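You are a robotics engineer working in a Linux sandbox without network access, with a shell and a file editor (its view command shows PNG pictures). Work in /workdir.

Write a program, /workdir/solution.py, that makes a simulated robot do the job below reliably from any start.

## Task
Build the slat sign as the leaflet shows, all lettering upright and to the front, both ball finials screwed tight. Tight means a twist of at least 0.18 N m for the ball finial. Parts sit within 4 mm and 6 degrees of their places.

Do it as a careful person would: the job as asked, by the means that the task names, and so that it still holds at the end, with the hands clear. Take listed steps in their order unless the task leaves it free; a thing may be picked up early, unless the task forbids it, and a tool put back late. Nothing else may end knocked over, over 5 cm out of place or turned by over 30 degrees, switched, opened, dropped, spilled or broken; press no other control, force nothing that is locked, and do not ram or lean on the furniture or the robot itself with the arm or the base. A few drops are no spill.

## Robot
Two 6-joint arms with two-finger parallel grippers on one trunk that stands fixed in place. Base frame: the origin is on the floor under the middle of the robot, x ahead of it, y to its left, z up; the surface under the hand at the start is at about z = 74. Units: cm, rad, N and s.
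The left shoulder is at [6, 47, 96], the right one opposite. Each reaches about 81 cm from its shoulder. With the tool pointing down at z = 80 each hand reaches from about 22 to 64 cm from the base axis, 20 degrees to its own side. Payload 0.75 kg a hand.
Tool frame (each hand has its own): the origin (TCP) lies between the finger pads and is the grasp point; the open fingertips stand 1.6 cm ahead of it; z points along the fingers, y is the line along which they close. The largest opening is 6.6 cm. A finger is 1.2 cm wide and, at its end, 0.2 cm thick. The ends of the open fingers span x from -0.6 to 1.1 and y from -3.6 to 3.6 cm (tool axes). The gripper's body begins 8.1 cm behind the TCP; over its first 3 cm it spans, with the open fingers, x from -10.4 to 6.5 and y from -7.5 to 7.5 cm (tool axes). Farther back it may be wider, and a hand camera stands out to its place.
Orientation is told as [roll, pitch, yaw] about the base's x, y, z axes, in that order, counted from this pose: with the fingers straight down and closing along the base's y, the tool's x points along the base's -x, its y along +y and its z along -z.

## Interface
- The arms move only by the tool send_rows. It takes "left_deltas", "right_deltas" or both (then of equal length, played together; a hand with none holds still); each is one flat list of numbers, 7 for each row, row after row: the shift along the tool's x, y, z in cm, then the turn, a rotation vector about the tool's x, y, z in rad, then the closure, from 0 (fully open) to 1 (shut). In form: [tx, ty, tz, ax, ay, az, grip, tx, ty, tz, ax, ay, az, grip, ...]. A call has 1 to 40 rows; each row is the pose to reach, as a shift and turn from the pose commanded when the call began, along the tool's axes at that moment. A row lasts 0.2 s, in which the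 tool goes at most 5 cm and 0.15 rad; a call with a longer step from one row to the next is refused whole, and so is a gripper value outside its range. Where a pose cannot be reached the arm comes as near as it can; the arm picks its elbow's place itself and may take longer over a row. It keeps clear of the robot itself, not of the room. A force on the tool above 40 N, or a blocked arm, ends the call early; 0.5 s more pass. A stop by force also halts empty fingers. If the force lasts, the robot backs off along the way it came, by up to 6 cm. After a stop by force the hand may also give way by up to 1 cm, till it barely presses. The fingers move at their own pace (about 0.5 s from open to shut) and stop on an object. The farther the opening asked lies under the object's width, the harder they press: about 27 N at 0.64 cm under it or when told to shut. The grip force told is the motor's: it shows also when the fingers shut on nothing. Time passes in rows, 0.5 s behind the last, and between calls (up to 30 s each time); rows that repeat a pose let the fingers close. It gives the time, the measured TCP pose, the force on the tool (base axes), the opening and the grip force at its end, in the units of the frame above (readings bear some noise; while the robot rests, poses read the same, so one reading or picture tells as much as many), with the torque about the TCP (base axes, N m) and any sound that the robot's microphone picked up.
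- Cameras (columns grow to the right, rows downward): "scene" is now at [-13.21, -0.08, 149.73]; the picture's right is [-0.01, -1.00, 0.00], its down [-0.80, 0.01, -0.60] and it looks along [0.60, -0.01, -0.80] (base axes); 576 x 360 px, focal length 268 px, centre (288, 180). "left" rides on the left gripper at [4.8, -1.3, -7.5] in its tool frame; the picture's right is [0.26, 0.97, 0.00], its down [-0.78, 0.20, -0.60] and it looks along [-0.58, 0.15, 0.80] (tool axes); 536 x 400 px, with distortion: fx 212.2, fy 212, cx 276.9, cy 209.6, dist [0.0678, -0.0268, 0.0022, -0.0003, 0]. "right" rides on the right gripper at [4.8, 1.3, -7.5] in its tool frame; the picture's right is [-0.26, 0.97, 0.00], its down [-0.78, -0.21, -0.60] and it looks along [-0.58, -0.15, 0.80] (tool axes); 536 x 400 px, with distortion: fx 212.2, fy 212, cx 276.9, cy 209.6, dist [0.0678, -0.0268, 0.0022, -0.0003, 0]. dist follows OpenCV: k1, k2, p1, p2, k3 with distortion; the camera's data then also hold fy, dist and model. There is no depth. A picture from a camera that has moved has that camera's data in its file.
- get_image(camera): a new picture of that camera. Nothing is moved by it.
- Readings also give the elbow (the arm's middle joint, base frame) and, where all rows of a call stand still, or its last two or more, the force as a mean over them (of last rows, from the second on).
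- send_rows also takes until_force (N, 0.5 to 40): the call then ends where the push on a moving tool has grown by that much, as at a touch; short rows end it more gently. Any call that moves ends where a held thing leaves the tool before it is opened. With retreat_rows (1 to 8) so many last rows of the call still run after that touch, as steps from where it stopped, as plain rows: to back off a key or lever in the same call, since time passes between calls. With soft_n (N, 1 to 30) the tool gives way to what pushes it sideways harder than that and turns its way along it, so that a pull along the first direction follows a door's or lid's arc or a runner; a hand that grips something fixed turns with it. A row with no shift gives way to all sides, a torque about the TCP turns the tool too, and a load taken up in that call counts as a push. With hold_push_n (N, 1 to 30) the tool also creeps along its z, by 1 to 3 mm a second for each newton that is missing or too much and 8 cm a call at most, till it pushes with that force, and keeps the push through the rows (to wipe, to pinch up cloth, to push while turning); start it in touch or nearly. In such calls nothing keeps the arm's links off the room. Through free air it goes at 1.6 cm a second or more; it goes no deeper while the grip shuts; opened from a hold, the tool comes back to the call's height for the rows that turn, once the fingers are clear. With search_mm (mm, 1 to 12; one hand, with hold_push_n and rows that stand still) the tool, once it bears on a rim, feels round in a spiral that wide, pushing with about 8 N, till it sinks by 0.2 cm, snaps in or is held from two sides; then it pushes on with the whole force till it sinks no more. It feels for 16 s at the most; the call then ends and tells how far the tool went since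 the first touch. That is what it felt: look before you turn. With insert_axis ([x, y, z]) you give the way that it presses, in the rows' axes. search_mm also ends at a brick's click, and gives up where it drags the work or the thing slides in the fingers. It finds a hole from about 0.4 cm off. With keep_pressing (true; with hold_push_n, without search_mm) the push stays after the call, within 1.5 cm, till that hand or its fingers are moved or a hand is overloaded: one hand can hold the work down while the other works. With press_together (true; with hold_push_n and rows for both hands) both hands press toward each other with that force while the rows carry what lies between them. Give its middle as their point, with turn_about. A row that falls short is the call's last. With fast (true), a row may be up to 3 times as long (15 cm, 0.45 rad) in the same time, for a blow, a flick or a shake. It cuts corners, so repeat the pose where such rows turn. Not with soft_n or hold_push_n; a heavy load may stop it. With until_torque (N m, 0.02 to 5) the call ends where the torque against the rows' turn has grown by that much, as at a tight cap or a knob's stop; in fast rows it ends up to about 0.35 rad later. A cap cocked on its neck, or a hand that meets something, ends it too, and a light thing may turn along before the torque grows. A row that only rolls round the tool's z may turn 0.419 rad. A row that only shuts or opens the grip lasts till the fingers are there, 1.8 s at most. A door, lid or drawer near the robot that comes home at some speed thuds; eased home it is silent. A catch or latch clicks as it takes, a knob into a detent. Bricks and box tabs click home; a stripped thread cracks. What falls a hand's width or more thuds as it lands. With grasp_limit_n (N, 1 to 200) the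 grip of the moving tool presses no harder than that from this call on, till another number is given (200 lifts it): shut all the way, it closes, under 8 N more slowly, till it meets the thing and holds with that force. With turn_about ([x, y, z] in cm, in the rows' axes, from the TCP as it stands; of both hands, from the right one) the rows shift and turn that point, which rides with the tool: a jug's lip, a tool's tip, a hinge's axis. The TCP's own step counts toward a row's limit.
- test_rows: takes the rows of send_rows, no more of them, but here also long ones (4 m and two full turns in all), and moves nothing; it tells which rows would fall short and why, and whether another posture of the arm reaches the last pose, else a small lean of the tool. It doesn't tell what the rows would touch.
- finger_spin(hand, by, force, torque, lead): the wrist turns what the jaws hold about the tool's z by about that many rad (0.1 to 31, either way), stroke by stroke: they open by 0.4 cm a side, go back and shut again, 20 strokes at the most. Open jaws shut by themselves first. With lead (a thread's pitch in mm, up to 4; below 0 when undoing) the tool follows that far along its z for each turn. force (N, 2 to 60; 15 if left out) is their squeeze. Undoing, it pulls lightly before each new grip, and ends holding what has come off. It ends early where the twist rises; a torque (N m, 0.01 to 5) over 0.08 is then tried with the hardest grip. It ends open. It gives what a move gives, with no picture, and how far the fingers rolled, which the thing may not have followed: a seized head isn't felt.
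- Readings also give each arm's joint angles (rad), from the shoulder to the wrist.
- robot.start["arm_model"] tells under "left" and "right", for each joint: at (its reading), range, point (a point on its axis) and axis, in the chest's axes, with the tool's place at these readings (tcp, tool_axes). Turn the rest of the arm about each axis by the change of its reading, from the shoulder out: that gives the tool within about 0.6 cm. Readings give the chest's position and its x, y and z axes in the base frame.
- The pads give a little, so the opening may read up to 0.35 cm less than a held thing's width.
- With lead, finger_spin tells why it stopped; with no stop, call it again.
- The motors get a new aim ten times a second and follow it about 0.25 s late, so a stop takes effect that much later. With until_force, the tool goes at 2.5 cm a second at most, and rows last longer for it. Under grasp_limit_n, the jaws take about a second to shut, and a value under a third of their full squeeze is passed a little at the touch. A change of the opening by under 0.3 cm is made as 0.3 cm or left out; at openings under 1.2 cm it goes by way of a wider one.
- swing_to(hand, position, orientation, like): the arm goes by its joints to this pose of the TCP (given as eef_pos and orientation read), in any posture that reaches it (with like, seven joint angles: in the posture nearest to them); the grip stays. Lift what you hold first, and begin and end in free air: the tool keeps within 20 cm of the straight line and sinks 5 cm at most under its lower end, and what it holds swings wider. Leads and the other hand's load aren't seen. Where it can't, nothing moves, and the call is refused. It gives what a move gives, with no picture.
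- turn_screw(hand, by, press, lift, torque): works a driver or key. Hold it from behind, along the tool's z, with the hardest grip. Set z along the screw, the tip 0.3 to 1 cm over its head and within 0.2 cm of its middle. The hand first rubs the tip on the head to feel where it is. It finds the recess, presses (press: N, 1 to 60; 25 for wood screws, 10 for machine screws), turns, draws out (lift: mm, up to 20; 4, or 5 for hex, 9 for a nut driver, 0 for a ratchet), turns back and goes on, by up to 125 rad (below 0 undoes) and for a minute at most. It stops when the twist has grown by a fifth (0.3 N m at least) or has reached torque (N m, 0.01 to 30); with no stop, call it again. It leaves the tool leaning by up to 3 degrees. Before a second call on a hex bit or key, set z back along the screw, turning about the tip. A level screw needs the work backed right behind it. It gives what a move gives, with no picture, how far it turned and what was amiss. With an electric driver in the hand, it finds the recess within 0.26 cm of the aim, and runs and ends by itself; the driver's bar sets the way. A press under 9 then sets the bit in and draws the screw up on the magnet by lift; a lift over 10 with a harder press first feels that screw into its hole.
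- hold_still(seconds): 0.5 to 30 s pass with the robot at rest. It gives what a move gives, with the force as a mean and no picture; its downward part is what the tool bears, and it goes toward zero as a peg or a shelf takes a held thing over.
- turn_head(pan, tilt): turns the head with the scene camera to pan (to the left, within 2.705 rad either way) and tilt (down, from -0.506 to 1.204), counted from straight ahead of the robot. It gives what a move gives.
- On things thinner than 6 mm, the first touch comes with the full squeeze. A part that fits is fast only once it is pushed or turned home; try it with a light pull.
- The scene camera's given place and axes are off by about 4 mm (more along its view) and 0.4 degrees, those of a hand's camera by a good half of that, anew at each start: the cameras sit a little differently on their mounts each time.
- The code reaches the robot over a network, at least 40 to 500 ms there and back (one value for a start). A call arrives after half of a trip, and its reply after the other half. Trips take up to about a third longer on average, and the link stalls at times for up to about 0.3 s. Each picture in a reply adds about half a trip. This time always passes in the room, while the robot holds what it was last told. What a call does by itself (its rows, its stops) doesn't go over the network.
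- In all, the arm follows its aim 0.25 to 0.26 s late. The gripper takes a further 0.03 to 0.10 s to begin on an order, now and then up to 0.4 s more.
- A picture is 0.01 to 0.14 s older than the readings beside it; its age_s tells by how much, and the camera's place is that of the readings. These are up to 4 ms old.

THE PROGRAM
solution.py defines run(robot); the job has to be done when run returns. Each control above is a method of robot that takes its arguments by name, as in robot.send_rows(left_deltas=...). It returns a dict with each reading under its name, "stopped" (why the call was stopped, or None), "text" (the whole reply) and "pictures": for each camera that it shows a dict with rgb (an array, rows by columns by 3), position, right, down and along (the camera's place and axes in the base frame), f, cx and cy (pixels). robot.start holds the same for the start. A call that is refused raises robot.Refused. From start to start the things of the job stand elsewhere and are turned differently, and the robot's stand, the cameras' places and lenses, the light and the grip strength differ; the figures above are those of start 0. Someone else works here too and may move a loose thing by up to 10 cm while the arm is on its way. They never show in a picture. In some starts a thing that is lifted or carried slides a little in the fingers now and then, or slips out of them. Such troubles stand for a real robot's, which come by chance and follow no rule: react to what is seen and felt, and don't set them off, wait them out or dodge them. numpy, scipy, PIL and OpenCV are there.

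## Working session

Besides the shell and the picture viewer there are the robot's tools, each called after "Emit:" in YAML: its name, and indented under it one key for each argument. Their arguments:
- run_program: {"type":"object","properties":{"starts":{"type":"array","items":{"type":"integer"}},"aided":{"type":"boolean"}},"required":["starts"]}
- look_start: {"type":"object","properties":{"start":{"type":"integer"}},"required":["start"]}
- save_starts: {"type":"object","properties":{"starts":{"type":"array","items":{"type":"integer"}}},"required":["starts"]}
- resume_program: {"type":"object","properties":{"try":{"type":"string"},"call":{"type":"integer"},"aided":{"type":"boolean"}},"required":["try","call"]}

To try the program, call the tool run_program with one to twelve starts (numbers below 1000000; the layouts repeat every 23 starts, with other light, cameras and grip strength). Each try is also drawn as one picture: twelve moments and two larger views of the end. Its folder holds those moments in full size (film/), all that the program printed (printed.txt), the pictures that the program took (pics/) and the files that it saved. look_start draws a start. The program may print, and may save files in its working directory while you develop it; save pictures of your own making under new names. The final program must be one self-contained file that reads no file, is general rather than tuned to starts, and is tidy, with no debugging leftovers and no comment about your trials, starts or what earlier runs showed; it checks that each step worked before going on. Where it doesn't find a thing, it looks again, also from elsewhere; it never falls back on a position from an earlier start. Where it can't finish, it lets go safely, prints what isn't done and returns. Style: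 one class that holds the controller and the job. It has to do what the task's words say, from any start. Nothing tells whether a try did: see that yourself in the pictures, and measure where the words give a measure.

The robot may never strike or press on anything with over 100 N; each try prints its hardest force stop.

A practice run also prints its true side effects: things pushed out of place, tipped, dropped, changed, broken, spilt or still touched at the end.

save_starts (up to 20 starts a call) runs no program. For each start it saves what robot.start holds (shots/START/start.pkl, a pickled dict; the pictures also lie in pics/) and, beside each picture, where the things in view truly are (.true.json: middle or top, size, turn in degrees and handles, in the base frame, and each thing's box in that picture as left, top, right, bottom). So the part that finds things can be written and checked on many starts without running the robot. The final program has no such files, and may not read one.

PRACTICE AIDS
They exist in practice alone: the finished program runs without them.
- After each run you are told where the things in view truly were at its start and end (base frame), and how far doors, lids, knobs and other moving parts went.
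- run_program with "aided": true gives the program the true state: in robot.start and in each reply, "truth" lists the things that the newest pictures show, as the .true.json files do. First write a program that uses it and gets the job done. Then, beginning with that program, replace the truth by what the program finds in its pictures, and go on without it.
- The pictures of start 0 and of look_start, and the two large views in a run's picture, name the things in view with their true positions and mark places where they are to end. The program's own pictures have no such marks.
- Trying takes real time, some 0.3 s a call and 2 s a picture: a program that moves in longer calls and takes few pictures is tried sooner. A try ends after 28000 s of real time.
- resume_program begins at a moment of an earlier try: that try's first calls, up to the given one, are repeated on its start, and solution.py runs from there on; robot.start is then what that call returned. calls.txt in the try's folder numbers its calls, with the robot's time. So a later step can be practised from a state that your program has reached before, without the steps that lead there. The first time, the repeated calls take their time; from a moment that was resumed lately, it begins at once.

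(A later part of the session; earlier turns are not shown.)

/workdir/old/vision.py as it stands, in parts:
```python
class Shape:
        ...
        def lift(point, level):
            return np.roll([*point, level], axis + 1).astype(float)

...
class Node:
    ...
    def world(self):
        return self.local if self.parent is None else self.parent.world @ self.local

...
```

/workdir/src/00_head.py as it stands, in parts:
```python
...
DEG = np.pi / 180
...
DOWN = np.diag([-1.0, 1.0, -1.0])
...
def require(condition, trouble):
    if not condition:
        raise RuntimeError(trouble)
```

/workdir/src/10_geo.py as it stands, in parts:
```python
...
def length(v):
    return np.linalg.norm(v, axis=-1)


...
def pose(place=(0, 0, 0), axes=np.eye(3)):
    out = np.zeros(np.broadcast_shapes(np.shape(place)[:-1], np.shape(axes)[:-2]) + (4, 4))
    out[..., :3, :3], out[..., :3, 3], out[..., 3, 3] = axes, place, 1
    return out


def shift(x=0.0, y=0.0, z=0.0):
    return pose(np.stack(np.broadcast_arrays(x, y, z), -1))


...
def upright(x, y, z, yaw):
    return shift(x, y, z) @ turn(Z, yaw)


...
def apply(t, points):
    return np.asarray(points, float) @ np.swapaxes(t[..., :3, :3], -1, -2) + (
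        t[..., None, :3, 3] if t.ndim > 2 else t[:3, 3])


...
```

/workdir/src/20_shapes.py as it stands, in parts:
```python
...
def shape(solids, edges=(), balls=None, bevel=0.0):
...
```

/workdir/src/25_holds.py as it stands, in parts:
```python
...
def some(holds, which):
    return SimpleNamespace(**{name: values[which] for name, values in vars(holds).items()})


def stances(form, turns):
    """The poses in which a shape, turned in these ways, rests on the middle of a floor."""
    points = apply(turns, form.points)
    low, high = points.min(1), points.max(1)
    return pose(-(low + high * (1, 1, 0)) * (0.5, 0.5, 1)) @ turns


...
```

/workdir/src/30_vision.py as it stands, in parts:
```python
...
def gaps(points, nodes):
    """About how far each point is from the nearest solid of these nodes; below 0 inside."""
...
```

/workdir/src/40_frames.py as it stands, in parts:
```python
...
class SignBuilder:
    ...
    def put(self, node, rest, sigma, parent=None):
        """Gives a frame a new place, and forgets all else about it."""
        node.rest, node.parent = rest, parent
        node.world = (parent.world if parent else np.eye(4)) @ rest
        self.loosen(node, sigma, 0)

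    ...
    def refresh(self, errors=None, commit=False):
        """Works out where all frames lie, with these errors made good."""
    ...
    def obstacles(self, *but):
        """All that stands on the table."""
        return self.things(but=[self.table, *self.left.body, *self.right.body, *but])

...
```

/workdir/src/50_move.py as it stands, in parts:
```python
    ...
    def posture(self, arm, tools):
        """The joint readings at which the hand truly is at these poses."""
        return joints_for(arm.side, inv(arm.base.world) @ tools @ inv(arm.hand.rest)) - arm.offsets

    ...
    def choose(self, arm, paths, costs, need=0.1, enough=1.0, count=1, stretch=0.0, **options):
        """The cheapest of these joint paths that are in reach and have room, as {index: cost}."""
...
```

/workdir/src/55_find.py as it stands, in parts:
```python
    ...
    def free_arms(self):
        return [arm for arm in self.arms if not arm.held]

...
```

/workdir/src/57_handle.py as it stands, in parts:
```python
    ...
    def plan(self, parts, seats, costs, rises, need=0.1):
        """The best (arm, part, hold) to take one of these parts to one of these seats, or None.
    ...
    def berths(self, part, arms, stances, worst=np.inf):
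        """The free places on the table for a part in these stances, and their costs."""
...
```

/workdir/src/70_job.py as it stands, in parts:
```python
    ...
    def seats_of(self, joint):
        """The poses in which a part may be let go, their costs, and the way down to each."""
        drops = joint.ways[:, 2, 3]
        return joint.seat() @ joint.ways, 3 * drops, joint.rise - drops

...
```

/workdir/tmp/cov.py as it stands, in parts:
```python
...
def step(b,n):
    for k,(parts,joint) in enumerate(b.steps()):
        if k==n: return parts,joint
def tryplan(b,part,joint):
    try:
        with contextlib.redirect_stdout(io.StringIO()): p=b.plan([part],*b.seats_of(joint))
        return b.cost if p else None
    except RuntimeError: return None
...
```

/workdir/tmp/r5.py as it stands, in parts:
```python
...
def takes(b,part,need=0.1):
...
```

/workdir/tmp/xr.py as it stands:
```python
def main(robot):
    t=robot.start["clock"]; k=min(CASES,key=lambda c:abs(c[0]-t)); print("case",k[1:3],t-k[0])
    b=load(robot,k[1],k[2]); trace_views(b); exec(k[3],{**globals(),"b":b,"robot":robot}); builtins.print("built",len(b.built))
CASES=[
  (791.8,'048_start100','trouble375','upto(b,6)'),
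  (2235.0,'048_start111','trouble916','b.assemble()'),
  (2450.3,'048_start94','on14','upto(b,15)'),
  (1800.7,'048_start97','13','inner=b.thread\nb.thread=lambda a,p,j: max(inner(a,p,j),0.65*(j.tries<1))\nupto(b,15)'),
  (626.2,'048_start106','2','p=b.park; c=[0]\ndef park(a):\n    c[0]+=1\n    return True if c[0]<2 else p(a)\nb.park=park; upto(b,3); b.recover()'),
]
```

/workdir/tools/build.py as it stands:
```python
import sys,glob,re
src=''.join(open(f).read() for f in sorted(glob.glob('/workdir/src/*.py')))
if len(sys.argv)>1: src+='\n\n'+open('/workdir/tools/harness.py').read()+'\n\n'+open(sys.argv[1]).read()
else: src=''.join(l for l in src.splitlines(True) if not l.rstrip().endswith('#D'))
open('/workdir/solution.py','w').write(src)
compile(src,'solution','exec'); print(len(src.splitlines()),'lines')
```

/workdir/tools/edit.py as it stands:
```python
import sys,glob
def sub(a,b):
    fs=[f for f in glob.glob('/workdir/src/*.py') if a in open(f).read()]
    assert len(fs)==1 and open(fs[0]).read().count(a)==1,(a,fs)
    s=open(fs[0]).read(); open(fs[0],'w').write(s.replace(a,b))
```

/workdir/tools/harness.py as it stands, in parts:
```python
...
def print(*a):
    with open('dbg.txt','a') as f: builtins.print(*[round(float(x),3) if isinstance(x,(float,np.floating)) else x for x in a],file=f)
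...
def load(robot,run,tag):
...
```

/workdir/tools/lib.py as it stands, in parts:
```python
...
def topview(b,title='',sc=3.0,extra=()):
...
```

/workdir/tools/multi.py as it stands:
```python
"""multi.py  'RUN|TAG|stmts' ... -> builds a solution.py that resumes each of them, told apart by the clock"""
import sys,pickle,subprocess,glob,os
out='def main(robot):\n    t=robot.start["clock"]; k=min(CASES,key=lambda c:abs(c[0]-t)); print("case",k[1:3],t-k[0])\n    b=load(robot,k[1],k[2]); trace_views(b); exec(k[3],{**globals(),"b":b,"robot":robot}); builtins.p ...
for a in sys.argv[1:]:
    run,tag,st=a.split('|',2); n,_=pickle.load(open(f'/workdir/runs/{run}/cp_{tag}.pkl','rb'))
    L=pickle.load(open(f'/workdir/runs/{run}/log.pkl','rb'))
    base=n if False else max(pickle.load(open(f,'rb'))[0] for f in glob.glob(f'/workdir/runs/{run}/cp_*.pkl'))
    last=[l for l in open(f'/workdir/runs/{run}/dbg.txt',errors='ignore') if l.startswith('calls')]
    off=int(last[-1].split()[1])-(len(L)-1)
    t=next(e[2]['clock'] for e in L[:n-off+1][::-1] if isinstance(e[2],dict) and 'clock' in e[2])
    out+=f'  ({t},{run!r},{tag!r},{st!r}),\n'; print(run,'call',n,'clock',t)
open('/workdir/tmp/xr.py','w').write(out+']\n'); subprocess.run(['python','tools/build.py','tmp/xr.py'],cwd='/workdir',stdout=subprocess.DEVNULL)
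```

```bash
cd /workdir; cat > tmp/r7.py <<'E'
from r5 import *
b=load('049_start100','trouble422')
parts,joint=step(b,3); part=parts[0]
print([a.q for a in b.arms],[a.held for a in b.arms])
seats,costs=b.berths(part,b.arms,part.stances)
print(len(seats)); 
if len(seats): print(np.unique(seats[:,:2,3].round(),axis=0)[:80].tolist())
print(b.plan([part],seats,costs,3))
arm=b.left; holds=part.holds[1]
tools=part.world@holds.taken; tools=np.concatenate([tools,shift(z=holds.lift[0])@tools[:,2:]],1)
t=b.choose(arm,b.posture(arm,tools),holds.cost,need=-.35,enough=0.3,count=200,width=holds.opening[0],ignore=[b.surroundings,*arm.other.body])
h=some(holds,[*t]); print(h.yaw,h.lean/DEG)
cv2.imwrite('tmp/a.png',topview(b,sc=6))
E
python tmp/r7.py
```

```text
[array([0.57, 0.64, 1.22, 0.3 , 1.09, 1.99]), array([-0.29, -0.59,  2.06,  0.03,  1.63, -0.26])] [None, None]
1610
[[23.0, -44.0], [23.0, -42.0], [23.0, -40.0], [23.0, -38.0], [23.0, -36.0], [23.0, -34.0], [23.0, -32.0], [23.0, -30.0], [23.0, -28.0], [23.0, -26.0], [23.0, -24.0], [24.0, -44.0], [24.0, -42.0], [24.0, -40.0], [24.0, -38.0], [24.0, -36.0], [24.0, -34.0], [24.0, -32.0], [24.0, -30.0], [24.0, -28.0], [24.0, -26.0], [24.0, -24.0], [25.0, -44.0], [25.0, -42.0], [25.0, -40.0], [25.0, -38.0], [25.0, -36.0], [25.0, -34.0], [25.0, -32.0], [25.0, -30.0], [25.0, -28.0], [25.0, -26.0], [25.0, -24.0], [26.0, -44.0], [26.0, -42.0], [26.0, -40.0], [26.0, -38.0], [26.0, -36.0], [26.0, -34.0], [26.0, -32.0], [26.0, -30.0], [26.0, -28.0], [26.0, -26.0], [26.0, -24.0], [26.0, -22.0], [27.0, -45.0], [27.0, -44.0], [27.0, -43.0], [27.0, -42.0], [27.0, -41.0], [27.0, -40.0], [27.0, -38.0], [27.0, -36.0], [27.0, -34.0], [27.0, -32.0], [27.0, -30.0], [27.0, -29.0], [27.0, -28.0], [27.0, -27.0], [27.0, -26.0], [27.0, -25.0], [27.0, -24.0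], [27.0, -23.0], [28.0, -44.0], [28.0, -42.0], [28.0, -40.0], [28.0, -38.0], [28.0, -36.0], [28.0, -34.0], [28.0, -32.0], [28.0, -30.0], [28.0, -28.0], [28.0, -26.0], [28.0, -24.0], [29.0, -45.0], [29.0, -44.0], [29.0, -43.0], [29.0, -42.0], [29.0, -41.0], [29.0, -40.0]]
None
[0.   0.   3.14 3.14 0.   0.   0.   3.14 3.14 3.14 0.   0.   0.   0.   0.   3.14 0.   0.   0.   0.   0.   3.14 3.14 3.14 3.14 0.  ] [ 0.  0.  0.  0.  0.  0.  0.  0.  0.  0. 15. 15. 15. 15. 15.  0. 15. 15. 15.  0. 15. 15. 15.  0. 15.  0.]
```

View /workdir/tmp/a.png

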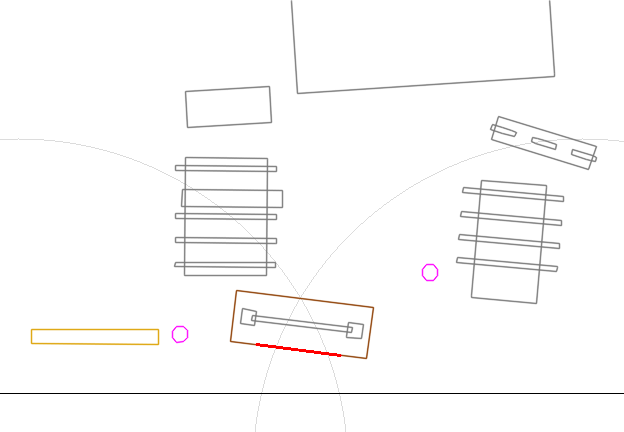

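```bash
cd /workdir; grep -n "def surroundings_shape" -A12 src/20_shapes*; ls runs/049_start100/film | head -20; cat src/45_look* | head -150
```

```text
170:def surroundings_shape(left):
171-    """The space kept clear over the other kits and their leaflets; one kit begins this far left."""
172-    return shape([box((38, left, 70), (100, 120, 80)), box((74, 33, 70), (100, 120, 106)),
173-                  box((20, -120, 70), (100, -57, 81)), box((55, -120, 70), (100, -62, 106))],
174-                 balls=[])
175-
176-
177-def finger_shape(side):
178-    """One finger in the tool's axes, with its pad's tip at y = 0."""
179-    flip = np.array([1, side, 1])
180-    tip = np.array([(-0.23, 0.03, 1.6), (0.73, 0.03, 1.6), (0.73, 0.19, 1.6), (-0.23, 0.19, 1.6),
181-                    (-2.27, 0.58, -4), (1.43, 1.85, -2), (2.0, 0.4, -2), (-1.5, 1.85, -2),
182-                    (-2.3, 2.3, -4.6)]) * flip
00_0s.png
01_48s.png
02_80s.png
03_126s.png
04_160s.png
05_227s.png
06_282s.png
07_393s.png
08_492s.png
09_691s.png
10_808s.png
11_937s.png
    # -------------------------------------------------------------------------------- looking

    def read(self, reply):
        """Takes over the readings of a reply."""
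        self.reply = reply
        for arm in self.arms:
            axes = Rotation.from_euler("xyz", reply[arm.name + "_orientation"]).as_matrix() @ DOWN
            tool = pose(reply[arm.name + "_eef_pos"], axes)
            if arm.lens is None:
                picture = reply["pictures"][arm.name]
                arm.lens = arm.mount.rest = inv(tool) @ camera_pose(picture)
                arm.view, arm.shoulder = view_of(picture, arm.camera), arm.base.rest
            arm.width = reply[arm.name + "_grip_width"]
            arm.fingers[0].rest, arm.fingers[1].rest = shift(y=np.array([0.5, -0.5]) * arm.width)
            before, arm.q = arm.q, joints_for(arm.side, inv(arm.shoulder) @ tool)
            keep = np.exp(-length(arm.q - before) / 0.7)
            arm.hand.rest = untwist(keep * twist(arm.hand.rest))
            self.loosen(arm.hand, WOBBLE * np.sqrt(1 - keep ** 2), keep)
        self.refresh()

    def picture(self, arm=None):
        """A new view from a hand's camera, or else from the head's, once the arms are at rest."""
        name = arm.name if arm else "scene"
        self.read(self.robot.hold_still(seconds=0.5))
        picture = self.robot.get_image(camera=name)["pictures"][name]
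        if arm:
            self.put(arm.camera, np.eye(4), [0.01] * 3 + [0.0006] * 3, arm.mount)
        else:
            self.head.rest = camera_pose(picture)
        self.refresh()
        return view_of(picture, arm.camera if arm else self.scene)

    def blockers(self, *but):
        return self.things(but=[self.table, self.surroundings, *but])

    def tint(self, view):
        """Gives a view its colours, taken against the bare table's."""
        if view.tints is None:
            points = np.stack(grid(np.arange(20, 70, 1.5), np.arange(-50, 34, 1.5), TABLE), 1)
            pixels, shown = project(view, points)
            shown[shown] = ~hidden(view.camera.world[:3, 3], points[shown], self.blockers())
            pixels = pixels[shown] if shown.sum() > 20 else pixels
            logs = np.log((view.image + 8) / (np.median(sample(view.image, pixels), 0) + 8))
            view.tints = np.float32(logs @ [[1 / 3, 1, 0], [1 / 3, -1, -1], [1 / 3, 0, 1]])

    def tints_at(self, view, frame, points):
        """The tints at those of these points of a frame that show; None if few do."""
        self.tint(view)
        points = apply(frame.world, points)
        pixels, shown = project(view, points)
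        shown &= ~hidden(view.camera.world[:3, 3], points, self.blockers(frame))
        return sample(view.tints, pixels[shown]) if shown.sum() >= max(2, len(points) / 4) else None

    def motions(self, view, nodes):
        """The errors that bear on a view of these nodes, and how each node moves with them."""
        motions = np.array([self.motion(node) for node in nodes]) - self.motion(view.camera)
        used = np.flatnonzero((np.abs(motions).max((0, 1)) > 1e-9) & (self.cov.diagonal() > 0))
        return used, motions[:, :, used]

    def guesses(self, view, nodes):
        """A few sets of errors that lay the nodes' edges near those in the picture."""
        marks = marks_of(view, nodes, self.blockers())
        if marks.weights.sum() < 3:
            return []
        used, motions = self.motions(view, nodes)
        pixels, rows = trace(view, marks)
        pick = np.searchsorted(np.cumsum(marks.weights), np.linspace(0.002, 0.998, 300)
                               * marks.weights.sum())
        variances, axes = np.linalg.eigh(self.cov[np.ix_(used, used)])
        scales = np.sqrt(variances.clip(1e-14))
        moves = rows[pick] @ motions[marks.owner[pick]] @ (axes * scales)
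        ways = np.linalg.eigh(np.tensordot(moves, moves, ((0, 1), (0, 1))))[1][:, :-7:-1]
        mixes = best_mixes(view, pixels[pick], marks.normals[pick], moves @ ways)
        return [self.cov[:, used] @ (axes / scales) @ ways @ mix for mix in mixes]

    def fit(self, view, nodes, errors, radii=(4, 3, 2.5, 2, 1.5)):
        """Refines errors till the nodes' edges lie on the picture's. Nothing is taken over yet."""
        self.refresh(errors)
        marks = marks_of(view, nodes, self.blockers())
        if not len(marks.owner):
            return None
        shown = marks.totals
        used, motions = self.motions(view, nodes)
        cov, motions = self.cov[np.ix_(used, used)], motions[marks.owner]
        for radius in radii:
            pixels, rows = trace(view, marks)
            rows = np.einsum("nk,nka,nam->nm", marks.normals, rows, motions, optimize=True)
            miss, strength = edges_near(view, pixels, marks, radius)
            goal = miss + rows @ errors[used]
            for _ in range(4):
                trust = marks.trust * strength / (1 + (miss / (0.45 * radius)) ** 2) ** 2
                gain = rows.T @ (rows * trust[:, None])
                pull = np.linalg.solve(np.eye(len(used)) + gain @ cov, rows.T @ (goal * trust))
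                miss = goal - rows @ (cov @ pull)
            errors = self.cov[:, used] @ pull
            self.refresh(errors)
        agreed = np.bincount(marks.owner, marks.weights * strength * np.exp(-(miss / 0.9) ** 2),
                             len(nodes))
        surprise = pull @ cov @ pull
        return SimpleNamespace(errors=errors, used=used, gain=gain, pull=pull, surprise=surprise,
                               shown=shown, shares=agreed / (shown + 2),
                               merit=(agreed.sum() - 0.15 * surprise) / (shown.sum() + 5))

    def best_fit(self, view, nodes):
        fits = [self.fit(view, nodes, errors) for errors in self.guesses(view, nodes)]
        self.refresh()
        return max(filter(None, fits), key=lambda fit: fit.merit, default=None)

    def in_hand(self, part):
        """Tells whether a held part, where it is taken to be, lies between the pads."""
        return gaps(apply(part.parent.parent.world, np.outer([0, 0.5, 1], TIP)), [part]).min() < 0.3

    def suspect(self, view, nodes, fit, frames, part=None):
        """Tries whether these (frame, sigma) are far off, and loosens them if that fits better.

        A part in a hand is sought by itself, and if it fits poorly, also turned between the pads.
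        """
        cov, self.cov = self.cov, np.zeros_like(self.cov)
        for frame, sigma in frames:
            self.loosen(frame, sigma)
        extra, starts, fits = self.cov, [0 * fit.errors], [fit]
        if part:
            pivots = [0, -0.25, 0.25, -0.5, 0.5] if fit.shares[index(part, nodes)] < 0.55 else [0]
            starts = fit.errors + np.outer(pivots, np.eye(len(cov))[part.parent.slot[4]])
        for start in starts:
            self.refresh(start)
            self.cov = extra if part else cov + extra
            guesses = self.guesses(view, [part] if part else nodes)
            self.cov = cov + extra
            for errors in guesses:
                other = self.fit(view, nodes, start + errors)
                if other and (not part or self.in_hand(part)):
                    fits.append(other)
        bold, self.cov = max(fits, key=lambda fit: fit.merit), cov
        clearly = np.maximum(fit.shares + np.maximum(4 / (fit.shown + 2), 0.07), 0.55)
        if bold.merit > fit.merit + 0.01 and (bold.shares > clearly).any():
            print('   suspect', [f.name for f, _ in frames], fit.shown.astype(int), fit.shares, bold.shares, [(bold.errors - fit.errors)[f.slot] for f, _ in frames]) #D
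            self.cov[bold.used, bold.used] += (1.5 * extra.diagonal()[bold.used] * bold.pull) ** 2
            fit = self.fit(view, nodes, bold.errors, (2, 1.5)) or fit
        self.refresh()
        return fit

    def wary_fit(self, view, nodes):
        """The best fit, also if a part slid in a hand, a thing was nudged or an arm strayed."""
        fit = self.best_fit(view, nodes)
        for arm in self.arms:
            if fit and among(arm.held, nodes) and fit.shares[index(arm.held, nodes)] < 0.85:
                fit = self.suspect(view, nodes, fit, [(arm.grasp, SLIDE + arm.hold.roll)], arm.held)
        if fit and (fit.shares[fit.shown > 20] < 0.75).any():
            roots = [node for node in self.parts + self.racks if node.parent is None
```

View /workdir/runs/049_start100/v0422.jpg

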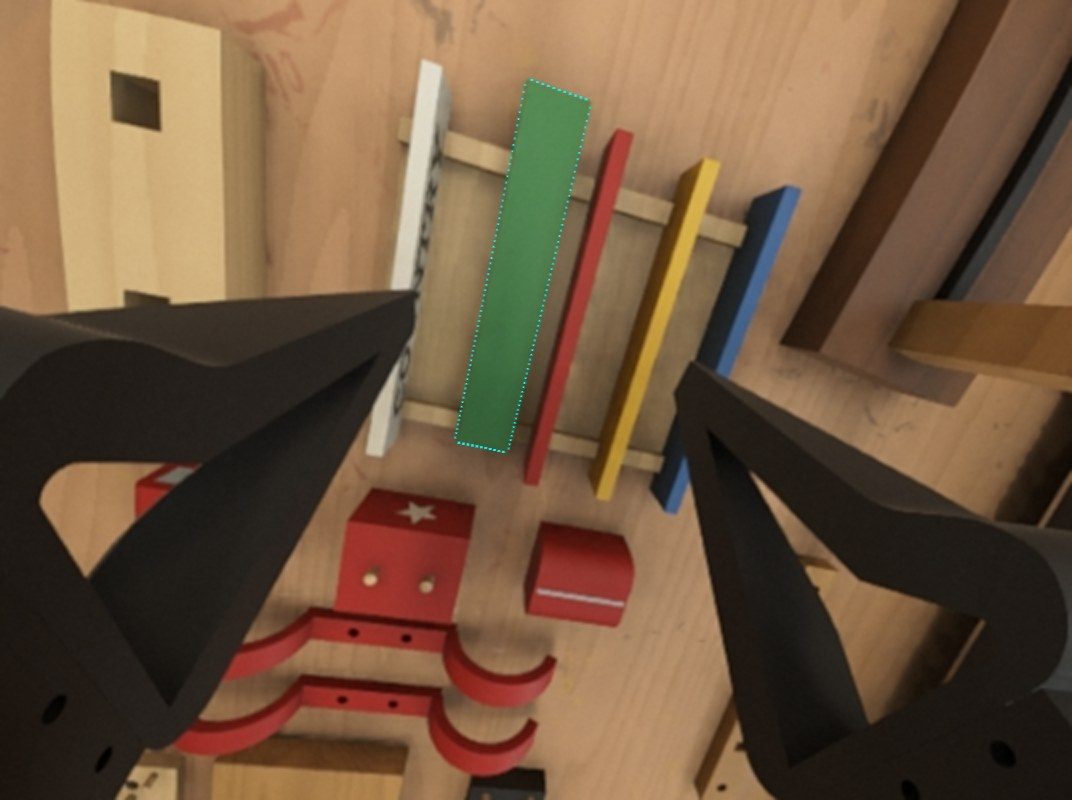

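```bash
cd /workdir; cat > tmp/ed.py <<'E'
import sys; sys.path.insert(0,'/workdir/tools')
from edit import sub
sub("def berths(self, part, arms, stances, worst=np.inf):","def berths(self, part, arms, stances, need=1.8, worst=np.inf):")
sub("""        good = (room > 3.2) & (flaws < worst)
        costs = 5 * flaws + 0.2 * spans * (flaws > 0) + 0.2 * np.maximum(32 - seats[:, 0, 3], 0)
        return seats[good], (costs - room.clip(max=6))[good]
""","""        good = (room > need) & (flaws < worst)
        costs = 5 * flaws + 0.2 * spans * (flaws > 0) + 0.2 * np.maximum(32 - seats[:, 0, 3], 0)
        return seats[good], (costs - room.clip(max=6) - 3 * room.clip(max=3.2))[good]
""")
sub("self.berths(part, arms, part.stances[:1], worst)","self.berths(part, arms, part.stances[:1], 3.2, worst)")
sub("""    def mount(self, parts, joint):""","""    def restage(self, part, joint):
        \"\"\"Moves a part to a place on the table from which a hand can take it to its joint.\"\"\"
        def serves(seat):
            part.world = seat
            return self.plan([part], *self.seats_of(joint))

        stance = part.stances[[np.argmax(part.stances[:3, 2, :3] @ part.world[2, :3])]]
        seats, costs = self.berths(part, [self.nearest(self.arms, part.world[:3, 3])], stance)
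        tried = np.argsort(costs + 12 * self.random.random(len(costs)))[:40]
        good = list(itertools.islice((k for k in tried if serves(seats[k])), 10))
        self.refresh()
        require(good, f"there is no better place for the {part.name}")
        self.move(part, seats[good], costs[good])

    def mount(self, parts, joint):""")
sub("""            if not plan:
                self.move(parts[0], *self.berths(parts[0], self.arms, parts[0].stances))
            require(plan, f"no hand can take the {parts[0].name} straight to its place")
""","""            if not plan:
                self.restage(parts[0], joint)
                plan = self.plan(parts, *self.seats_of(joint))
            require(plan, f"no hand can take the {parts[0].name} to its place")
""")
sub("""        arm = min(self.free_arms(), key=lambda arm: length(arm.base.world[:3, 3] - place))
""","""        arm = self.nearest(self.free_arms(), place)
""")
sub("""        arm = min(self.arms, key=lambda arm: length((arm.base.world - finial.world)[:3, 3]))
""","""        arm = self.nearest(self.arms, finial.world[:3, 3])
""")
sub("""    def lookouts(self):""","""    def nearest(self, arms, place):
        return min(arms, key=lambda arm: length(arm.base.world[:3, 3] - place))

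    def lookouts(self):""")
E
python tmp/ed.py; cat tmp/r6.py; cat > tmp/r7.py <<'E'
from r5 import *
def try_restage(b,part,joint):
    out={}
    def move(p,seats,costs):
        out['n']=len(seats); out['plan']=b.plan([p],seats,costs,3) and round(b.cost)
    b.move=move
    t=time.time()
    try:
        with contextlib.redirect_stdout(io.StringIO()): b.restage(part,joint)
    except RuntimeError as e: out['err']=str(e)
    out['t']=round(time.time()-t); return out
if __name__=='__main__':
    b=load('049_start100','trouble422')
    parts,joint=step(b,3); part=parts[0]
    for k in range(3): print(try_restage(b,part,joint))
E
python tmp/r7.py
```

```text
import sys; sys.path.insert(0,'/workdir/tools'); sys.path.insert(0,'/workdir/tmp')
from r5 import *
rng=np.random.default_rng(0)
for run in sys.argv[1:]:
    for n in (15,16,17):
        b=load(run,str(n)); parts,joint=step(b,n); part=parts[0]; T=part.world.copy(); row=[]
        for a in b.arms: a.q=b.posture(a,pose((24,52*a.side,107),DOWN))
        k=0
        while k<6:
            d=rng.uniform(3,8)*np.exp(2j*np.pi*rng.random()); P=upright(T[0,3]+d.real,T[1,3]+d.imag,74,rng.uniform(-3.14,3.14))@part.stances[1]
            if gaps(apply(P,part.shape.points),b.obstacles(part,b.surroundings)).min()<0.1: continue
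            k+=1; b.put(part,P,0); b.refresh(); c=tryplan(b,part,joint); row.append((sum(takes(b,part,-0.35)),c and round(c)))
        print(run,part.name,T[:2,3].round(),*row,flush=True)
{'n': 10, 'plan': 11, 't': 3}
{'n': 10, 'plan': 11, 't': 3}
{'n': 10, 'plan': 11, 't': 3}
```

```bash
cd /workdir; cat > tmp/r6.py <<'E'
import sys; sys.path.insert(0,'/workdir/tools'); sys.path.insert(0,'/workdir/tmp')
from r7 import *
rng=np.random.default_rng(0)
for run in sys.argv[1:]:
    for n in (15,17):
        b=load(run,str(n)); parts,joint=step(b,n); part=parts[0]; T=part.world.copy(); row=[]
        for a in b.arms: a.q=b.posture(a,pose((24,52*a.side,107),DOWN))
        k=0
        while k<5:
            d=rng.uniform(3,8)*np.exp(2j*np.pi*rng.random()); P=upright(T[0,3]+d.real,T[1,3]+d.imag,74,rng.uniform(-3.14,3.14))@part.stances[1]
            if gaps(apply(P,part.shape.points),b.obstacles(part,b.surroundings)).min()<0.1: continue
            k+=1; b.put(part,P,0); b.refresh(); c=tryplan(b,part,joint)
            print(run,part.name,P[:2,3].round(),takes(b,part,-0.35),c and round(c),'' if c else try_restage(b,part,joint),flush=True)
E
ls runs/048_start92/ | grep cp_ | tr '\n' ' '; python tmp/r6.py 048_start92 048_start93 
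```

```text
cp_1.pkl cp_10.pkl cp_11.pkl cp_12.pkl cp_13.pkl cp_14.pkl cp_15.pkl cp_16.pkl cp_17.pkl cp_18.pkl cp_2.pkl cp_3.pkl cp_4.pkl cp_5.pkl cp_6.pkl cp_7.pkl cp_8.pkl cp_9.pkl cp_clear.pkl cp_haul.pkl cp_on13.pkl cp_on14.pkl cp_survey.pkl 048_start92 red star [ 62. -41.] [0, 16] 51 
048_start92 red star [ 59. -36.] [0, 16] 64 
048_start92 red star [ 69. -36.] [0, 0] None {'n': 10, 'plan': None, 't': 1}
048_start92 red star [ 61. -35.] [0, 6] 66 
048_start92 red star [ 60. -34.] [0, 8] 71 
048_start92 blue star [ 70. -21.] [0, 4] None {'err': 'there is no better place for the blue star', 't': 3}
048_start92 blue star [ 70. -26.] [0, 0] None {'err': 'there is no better place for the blue star', 't': 3}
048_start92 blue star [ 70. -26.] [0, 0] None {'err': 'there is no better place for the blue star', 't': 3}
048_start92 blue star [ 67. -30.] [0, 10] None {'err': 'there is no better place for the blue star', 't': 3}
048_start92 blue star [ 58. -23.] [0, 16] None {'err': 'there is no better place for the blue star', 't': 3}
048_start93 red star [ 61. -28.] [0, 0] None {'n': 10, 'plan': None, 't': 1}
048_start93 red star [ 60. -27.] [0, 17] 62 
048_start93 red star [ 69. -33.] [0, 0] None {'n': 10, 'plan': None, 't': 1}
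048_start93 red star [ 60. -27.] [0, 10] 61 
048_start93 red star [ 70. -27.] [0, 0] None {'n': 10, 'plan': None, 't': 1}
048_start93 blue star [ 57. -29.] [0, 8] None {'n': 10, 'plan': 30, 't': 1}
048_start93 blue star [ 61. -27.] [0, 16] 64 
048_start93 blue star [ 59. -22.] [0, 16] 55 
048_start93 blue star [ 58. -24.] [0, 18] None {'n': 10, 'plan': 29, 't': 1}
048_start93 blue star [ 64. -19.] [0, 12] 56 
```

```bash
cd /workdir; python tools/multi.py '048_start100|trouble375|upto(b,6)' '048_start111|trouble916|b.assemble()' '048_start94|on14|upto(b,15)' '048_start97|13|inner=b.thread
b.thread=lambda a,p,j: max(inner(a,p,j),0.65*(j.tries<1))
upto(b,15)'; awk 'length>100 && !/#D$/' src/*.py
```

```text
048_start100 call 375 clock 791.8
048_start111 call 916 clock 2235.0
048_start94 call 1183 clock 2450.3
048_start97 call 849 clock 1800.7
```

Emit:
resume_program:
  try: "048_start100"
  call: 375

```text
start 100: the program ran to its end; ended at 1187 s after 158 calls; force stops 0; side effects: none; picture: runs/052_start100/film.png
truly, at the start (base frame, cm): sign foot middle [59.5, -10.4, 75.8], turned -104.0 degrees; grooved post middle [66.6, 16.1, 86.5], turned -87.0 degrees; grooved post middle [67.0, 8.1, 86.5], turned 93.0 degrees; spacer strip middle [36.4, -34.0, 75.6], turned -95.0 degrees; green slat middle [52.5, 12.4, 75.9], turned -90.0 degrees; spacer strip middle [40.3, -34.4, 75.6], turned -95.0 degrees; blue slat middle [40.5, 12.5, 75.9], turned -90.0 degrees; spacer strip middle [44.2, -34.7, 75.6], turned -95.0 degrees; white slat middle [56.5, 12.4, 75.9], turned -90.0 degrees; spacer strip middle [48.1, -35.1, 75.6], turned -95.0 degrees; yellow slat middle [44.5, 12.5, 75.9], turned -90.0 degrees; spacer strip middle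 [51.9, -35.4, 75.6], turned -95.0 degrees; red slat middle [48.5, 12.4, 75.9], turned -90.0 degrees; cross rail middle [23.4, 9.7, 74.7], turned -89.0 degrees; red star middle [60.5, -40.3, 77.3], turned -108.0 degrees; white star middle [58.4, -47.0, 77.3], turned -108.0 degrees
truly, at the end (base frame, cm): sign foot middle [30.4, -0.2, 75.8], turned -97.0 degrees; grooved post middle [31.5, 8.7, 86.9], turned -97.0 degrees; grooved post middle [29.3, -9.0, 86.9], turned 83.0 degrees; spacer strip middle [30.4, -0.2, 78.0], turned -97.0 degrees; green slat middle [27.4, 0.7, 78.0], turned -89.0 degrees; spacer strip middle [40.3, -34.4, 75.6], turned -95.0 degrees; blue slat middle [40.3, 12.5, 75.9], turned -91.0 degrees; spacer strip middle [44.2, -34.7, 75.6], turned -95.0 degrees; white slat middle [56.3, 12.4, 75.9], turned -91.0 degrees; spacer strip middle [48.1, -35.1, 75.6], turned -95.0 degrees; yellow slat middle [44.3, 12.5, 75.9], turned -91.0 degrees; spacer strip middle [51.9, -35.4, 75.6], turned -95.0 degrees; red slat middle [48.4, 12.5, 75.9], turned -91.0 degrees; cross rail middle [28.2, 34.1, 74.7], turned 90.0 degrees; red star middle [60.5, -40.3, 77.3], turned -108.0 degrees; white star middle [58.4, -47.0, 77.3], turned -108.0 degrees
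.persist(self.build, parts, joint)
    ~~~~~~~~~~~~^^^^^^^^^^^^^^^^^^^^^^^^^^
  File "solution.py", line 2258, in persist
    raise RuntimeError(trouble)
RuntimeError: no hand can take the green slat
```

Emit:
resume_program:
  try: "048_start97"
  call: 849

```text
start 97: the program ran to its end; ended at 2571 s after 539 calls; force stops 0; side effects: none; picture: runs/053_start97/film.png
truly, at the start (base frame, cm): sign foot middle [57.4, 3.1, 75.8], turned -116.0 degrees; grooved post middle [76.0, 30.0, 86.5], turned -111.0 degrees; grooved post middle [73.2, 22.5, 86.5], turned 69.0 degrees; spacer strip middle [42.2, -17.0, 75.6], turned -118.0 degrees; green slat middle [48.2, 26.7, 75.9], turned -80.0 degrees; spacer strip middle [45.7, -18.8, 75.6], turned -118.0 degrees; blue slat middle [36.4, 24.6, 75.9], turned -80.0 degrees; spacer strip middle [49.1, -20.6, 75.6], turned -118.0 degrees; white slat middle [52.2, 27.4, 75.9], turned -80.0 degrees; spacer strip middle [52.6, -22.5, 75.6], turned -118.0 degrees; yellow slat middle [40.3, 25.3, 75.9], turned -80.0 degrees; spacer strip middle [56.1, -24.3, 75.6], turned -118.0 degrees; red slat middle [44.3, 26.0, 75.9], turned -80.0 degrees; cross rail middle [30.7, -4.0, 74.7], turned 89.0 degrees; red star middle [64.1, -21.7, 77.3], turned -89.0 degrees; white star middle [64.2, -28.7, 77.3], turned -89.0 degrees
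truly, at the end (base frame, cm): sign foot middle [31.7, -0.7, 75.8], turned -97.0 degrees; grooved post middle [32.7, 8.2, 86.9], turned -97.0 degrees; grooved post middle [30.7, -9.6, 86.9], turned 83.0 degrees; spacer strip middle [31.7, -0.6, 92.7], turned -97.0 degrees; green slat middle [31.7, -0.7, 79.8], turned -97.0 degrees; spacer strip middle [31.7, -0.6, 85.4], turned -97.0 degrees; blue slat middle [31.7, -0.7, 83.5], turned -96.0 degrees; spacer strip middle [31.6, -0.6, 89.0], turned -97.0 degrees; white slat middle [31.7, -0.6, 87.2], turned -97.0 degrees; spacer strip middle [31.7, -0.7, 81.7], turned -97.0 degrees; yellow slat middle [31.6, -0.6, 90.9], turned -97.0 degrees; spacer strip middle [31.7, -0.8, 78.0], turned -96.0 degrees; red slat middle [31.6, -0.6, 94.6], turned -97.0 degrees; cross rail middle [31.7, -0.7, 97.1], turned 83.0 degrees; red star middle [64.1, -21.7, 77.3], turned -89.0 degrees; white star middle [64.2, -28.7, 77.3], turned -89.0 degrees
built 15
```

Emit:
resume_program:
  try: "048_start111"
  call: 916

```text
start 111: the program ran to its end; ended at 3866 s after 837 calls; force stops 0; side effects: none; picture: runs/054_start111/film.png
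truly, at the start (base frame, cm): sign foot middle [60.8, -7.4, 75.8], turned -114.0 degrees; grooved post middle [72.7, 20.0, 86.5], turned -91.0 degrees; grooved post middle [72.5, 12.0, 86.5], turned 89.0 degrees; spacer strip middle [39.2, -34.2, 75.6], turned -91.0 degrees; green slat middle [42.3, 11.9, 75.9], turned -79.0 degrees; spacer strip middle [43.1, -34.2, 75.6], turned -91.0 degrees; blue slat middle [30.5, 9.6, 75.9], turned -79.0 degrees; spacer strip middle [47.0, -34.3, 75.6], turned -91.0 degrees; white slat middle [46.3, 12.7, 75.9], turned -79.0 degrees; spacer strip middle [50.9, -34.4, 75.6], turned -91.0 degrees; yellow slat middle [34.5, 10.4, 75.9], turned -79.0 degrees; spacer strip middle [54.8, -34.5, 75.6], turned -91.0 degrees; red slat middle [38.4, 11.2, 75.9], turned -79.0 degrees; cross rail middle [35.1, -18.3, 74.7], turned 10.0 degrees; red star middle [64.5, -31.1, 77.3], turned -93.0 degrees; white star middle [64.1, -38.1, 77.3], turned -93.0 degrees
truly, at the end (base frame, cm): sign foot middle [24.5, -2.5, 75.8], turned -84.0 degrees; grooved post middle [23.5, 6.4, 86.9], turned -85.0 degrees; grooved post middle [25.5, -11.3, 86.9], turned 96.0 degrees; spacer strip middle [24.5, -2.4, 92.7], turned -83.0 degrees; green slat middle [24.5, -2.4, 79.8], turned -84.0 degrees; spacer strip middle [24.5, -2.4, 89.0], turned -83.0 degrees; blue slat middle [24.5, -2.5, 83.5], turned -84.0 degrees; spacer strip middle [24.5, -2.5, 85.3], turned -83.0 degrees; white slat middle [24.5, -2.4, 87.2], turned -83.0 degrees; spacer strip middle [24.5, -2.5, 81.7], turned -84.0 degrees; yellow slat middle [24.5, -2.4, 90.9], turned -83.0 degrees; spacer strip middle [24.5, -2.4, 78.0], turned -84.0 degrees; red slat middle [24.5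, -2.4, 94.6], turned -84.0 degrees; cross rail middle [24.5, -2.5, 97.1], turned 97.0 degrees; red star middle [23.9, 2.2, 99.2], turned -83.0 degrees; white star middle [24.5, -2.5, 99.2], turned -84.0 degrees
built 18
```

Emit:
resume_program:
  try: "048_start94"
  call: 1183

```text
start 94: the program ran to its end; ended at 2708 s after 197 calls; force stops 0; side effects: none; picture: runs/055_start94/film.png
truly, at the start (base frame, cm): sign foot middle [58.1, -3.7, 75.8], turned -160.0 degrees; grooved post middle [65.8, 17.6, 86.5], turned -70.0 degrees; grooved post middle [68.5, 10.0, 86.5], turned 110.0 degrees; spacer strip middle [35.5, -27.2, 75.6], turned -86.0 degrees; green slat middle [52.3, 16.7, 75.9], turned -99.0 degrees; spacer strip middle [39.3, -27.0, 75.6], turned -86.0 degrees; blue slat middle [40.5, 18.7, 75.9], turned -99.0 degrees; spacer strip middle [43.2, -26.7, 75.6], turned -86.0 degrees; white slat middle [56.3, 16.1, 75.9], turned -99.0 degrees; spacer strip middle [47.1, -26.4, 75.6], turned -86.0 degrees; yellow slat middle [44.4, 18.0, 75.9], turned -99.0 degrees; spacer strip middle [51.0, -26.2, 75.6], turned -86.0 degrees; red slat middle [48.4, 17.4, 75.9], turned -99.0 degrees; cross rail middle [29.0, -7.5, 74.7], turned -96.0 degrees; red star middle [65.1, -29.9, 77.3], turned -105.0 degrees; white star middle [63.2, -36.6, 77.3], turned -105.0 degrees
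truly, at the end (base frame, cm): sign foot middle [31.5, 0.1, 75.8], turned -94.0 degrees; grooved post middle [32.1, 8.9, 86.9], turned -95.0 degrees; grooved post middle [30.9, -8.8, 86.9], turned 85.0 degrees; spacer strip middle [31.5, 0.0, 78.0], turned -94.0 degrees; green slat middle [31.5, 0.0, 79.8], turned -94.0 degrees; spacer strip middle [31.5, 0.1, 92.7], turned -94.0 degrees; blue slat middle [31.5, 0.0, 83.5], turned -94.0 degrees; spacer strip middle [31.5, 0.0, 81.7], turned -94.0 degrees; white slat middle [31.5, 0.1, 87.2], turned -94.0 degrees; spacer strip middle [31.5, 0.1, 89.0], turned -94.0 degrees; yellow slat middle [31.5, 0.1, 90.9], turned -94.0 degrees; spacer strip middle [31.5, 0.0, 85.3], turned -94.0 degrees; red slat middle [31.5, 0.0, 94.6], turned -94.0 degrees; cross rail middle [31.5, -0.1, 97.1], turned -94.0 degrees; red star middle [65.1, -29.9, 77.3], turned -105.0 degrees; white star middle [63.2, -36.6, 77.3], turned -105.0 degrees
built 15
```

```bash
cd /workdir; head -n 60 runs/052_start100/dbg.txt | cut -c1-200; echo; grep -v "seen\|path\|suspect\|vantage" runs/054_start111/dbg.txt | head -n 30 | cut -c1-200
```

```text
case ('048_start100', 'trouble375') 0.2
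plan green slat left [-3.   -0.15  1.45  1.5   0.55  0.55] 48.803
plan green slat left [-3.   -0.15  1.45  1.5   0.55  0.55] 48.803
plan green slat left [-3.   -0.15  1.45  1.5   0.55  0.55] 48.803
plan green slat left [-3.   -0.15  1.45  1.5   0.55  0.55] 48.803
plan green slat left [-3.   -0.15  1.45  1.5   0.55  0.55] 48.803
plan green slat left [-3.   -0.15  1.45 -0.66  1.82 -1.82] 58.694
plan green slat left [-3.   -0.15  1.45 -0.66  1.82 -1.82] 57.196
plan green slat left [-3.   -0.15  1.45  1.5   0.55  0.55] 48.803
plan green slat left [-3.   -0.15  1.45  1.5   0.55  0.55] 58.705
plan green slat left [-3.   -0.15  1.45 -0.66  1.82 -1.82] 57.194
plan green slat left [-3.   -0.15  1.45  0.    2.22 -2.22] 10.121
# 379 near green slat 11 (1, array([0.85]), array([75]))
# 382 near green slat 4.5 (0, array([0.85]), array([105]))
take green slat left short [ 0.14 -0.05  0.05] width 2.8 30.3
# 389 held 2.8 [ 0.22 -0.    1.68  0.01 -0.01 -0.01] (3, array([0.92]), array([117]))
set green slat [ 35.45  30.    74.4  -90.  ] [ 35.03  29.82  74.4  -89.39]
plan green slat left [-3.8  -0.15  1.45  1.53  0.41  0.41] 73.912
# 402 near green slat 11 (1, array([0.89]), array([60]))
# 405 near green slat 4.5 (1, array([0.93]), array([72]))
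take green slat left short [ 0.05  0.14 -0.01] width 2.8 29.5
# 418 held 2.8 [ 0.29 -0.01  1.63  0.01 -0.   -0.  ] (1, array([0.93]), array([88]))
# 422 seen 1 [[-0.45, 0.17, 24.48], [-0.46, 0.11, 25.04]] [2.19 2.36 1.28] (0, array([0.93, 0.  , 0.  ]), array([89,  0,  0]))
vantage [1.45 1.83] [1, 60, 40, 90, 18]
# 426 seen 3 [[-0.39, 0.11, 24.42], [-0.4, 0.05, 24.94]] [1.45 0.68 0.72] (0, array([0.96, 0.79, 0.79]), array([165, 113, 105]))
# 436 seen 2 [[-0.07, -0.11, 20.65], [-0.09, -0.01, 21.46]] [0.58 0.98 0.53] (0, array([0.93, 0.57, 0.  ]), array([88,  5,  0]))
# 438 seen 3 [[-0.05, -0.07, 20.66], [-0.07, 0.03, 21.5]] [0.61 0.54 0.5 ] (0, array([0.88, 0.79, 0.8 ]), array([183,  94, 105]))
   path [-0.15 -0.19  0.21] [0.1, -0.8, 1.5]
   path [-0.06 -0.03  0.28] [7.5, -6.0, -2.2]
   path [-0.04 -0.02  0.22] [-7.2, 5.8, 0.5]
   path [-0.16 -0.12  0.57] [4.3, -4.5, -0.7]
   path [0.04 0.04 0.25] [7.4, -5.7, -3.8]
   path [-0.12 -0.19  0.18] [-5.3, 3.3, 1.9]
# 446 seen 3 [[-0.51, 0.11, 15.72], [-0.53, 0.15, 16.64]] [1.33 0.58 0.93] (3, array([0.78, 0.74, 0.78]), array([124,  76, 106]))
in 0 [2.18 1.26]
down [-6.9, 5.8, 1.8] [[-0.21, 0.23, 0.18], [-0.22, -0.05, -0.25]]
   suspect ['hand', 'hand', 'foot'] [52 57  0] [0.84 0.71 0.  ] [0.83 0.88 0.  ] [array([-0.08, -0.01,  0.11,  0.  , -0.01,  0.  ]), array([ 0., -0., -0.,  0.,  0., -0.]), array([-0.01,  0.15, -0.  , 
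# 451 seen 2 [[-0.14, 0.01, 12.98], [-0.16, -0.6, 12.6]] [1.86 1.42 0.9 ] (2, array([0.83, 0.87, 0.  ]), array([53, 69,  0]))
home [[-0.14, 0.04, 0.18], [-0.15, -0.27, -0.2]]
vantage [1.34 1.53] [0, 220, 70, 0, 18]
   colour green slat 0.0 [-1.35 -0.07  0.11]
   colour green slat 0.0 [-0.51  0.07 -0.01]
   suspect ['hand', 'hand', 'foot'] [183 211 122  49  43] [0.57 0.68 0.8  0.33 0.85] [0.69 0.65 0.8  0.32 0.85] [array([-0.12, -0.  , -0.26,  0.  ,  0.01,  0.  ]), array([ 0., -0., -0.,  0., -0., -0.]
# 469 TROUBLE the green slat is not in its place
== checkpoint trouble469 call 469 cpu 12
   option 1.0 0.144 True [27.36  0.97 74.68 -0.07  0.04 -1.51]
   option 1.0 0.743 True [29.77 -0.93 74.83 -0.05  0.07 -1.7 ]
   option 0.9 0.455 True [25.98  0.82 74.79  0.03 -0.08 -1.55]
   option 0.952 0.838 True [25.09  1.43 75.22 -1.19  1.19 -1.2 ]
   option 0.928 0.831 True [25.04  1.59 74.93 -1.23  1.17 -1.22]
   option 0.906 0.803 True [25.12  1.28 75.44 -1.17  1.21 -1.18]
   option 0.952 0.844 True [28.    1.48 75.28  1.21 -1.19 -1.2 ]
   option 0.928 0.856 True [27.94  1.65 74.92  1.22 -1.22 -1.17]
   option 0.906 0.805 True [28.02  1.32 75.43  1.26 -1.18 -1.24]
   option 1.0 0.58 True [25.33  0.39 75.06 -0.6   0.6  -1.46]
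   option 0.903 0.637 True [25.34  1.07 75.32 -0.54  0.73 -1.42]
   option 0.903 0.836 True [25.27  1.24 74.85 -0.55  0.77 -1.4 ]
   option 1.0 0.455 True [27.38  0.42 74.97  0.64 -0.61 -1.46]
   option 0.903 0.284 True [27.25 -1.47 75.    0.65 -0.62 -1.46]
   option 0.903 0.393 True [27.49  2.4  74.94  0.65 -0.62 -1.46]

case ('048_start111', 'trouble916') 0.5
plan cross rail right [ 4.5  -0.    0.75 -3.    0.   -0.  ] 27.436
# 920 near cross rail 11 (0, array([0.78]), array([191]))
# 923 near cross rail 4.5 (0, array([0.7]), array([198]))
take cross rail right short [0.03 0.04 0.01] width 2.38 32.8
# 930 held 2.35 [ 0.23  0.02  1.59 -0.    0.02  0.  ] (1, array([0.73]), array([129]))
in 0 [0.87 1.09]
down [0.0, -0.4, 2.0] [[-0.15, 0.03, 0.51], [-0.15, -0.01, 0.08]]
push [-0.2, 0.8, 7.3] [[-0.08, -0.01, 0.38], [-0.08, -0.05, -0.01]]
home [[-0.02, 0.11, 0.14], [-0.02, -0.04, 0.14]]
after [-0.09 -0.03  0.07  0.06  0.05 -0.28]
== checkpoint 13 call 965 cpu 9
plan finial left [-0.15  0.    0.75  0.    3.14  0.  ] 0.0
# 970 near finial 11 (0, array([0.58]), array([26]))
# 973 near finial 4.5 (1, array([0.8]), array([29]))
take finial left short [-0.02  0.08  0.02] width 2.52 33.3
# 980 held 2.52 [ 0.08 -0.01  0.03 -0.05  0.01 -0.  ] (2, array([0.63]), array([36]))
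in 1 [0.34]
down [-2.2, 5.1, -2.4] [[0.01, -0.21, -0.03]]
home [[0.0, -0.15, -0.06]]
after [-0.02  0.01 -0.01 -0.06 -0.07  0.  ]
== checkpoint on13 call 1038 cpu 20
take post right short [-0.05 -0.08 -0.06] width 2.35 33.1
# 1057 regrip [-0.04  0.07 -0.09] 2.61 0.661 (1, array([0.74, 0.  , 0.83]), array([28,  0, 34]))
   stroke 0.015 0.096 0.129  [ 0.21  0.17 -0.05]
# 1072 regrip [-0.02  0.11  0.12] 2.52 0.677 (2, array([0.79, 0.  , 0.8 ]), array([39,  0, 40]))
   stroke 0.025 0.101 -2.885  [ 0.01 -0.08 -0.02]
# 1097 regrip [-0.23 -0.06  0.03] 2.52 0.617 (3, array([0.79, 0.  , 0.76]), array([39,  0, 42]))
   stroke 0.041 0.096 -2.897  [ 0.03 -0.05 -0.01]
# 1123 regrip [-0.   -0.02 -0.02] 2.61 0.534 (2, array([0.82, 0.  , 0.79]), array([38,  0, 40]))
```

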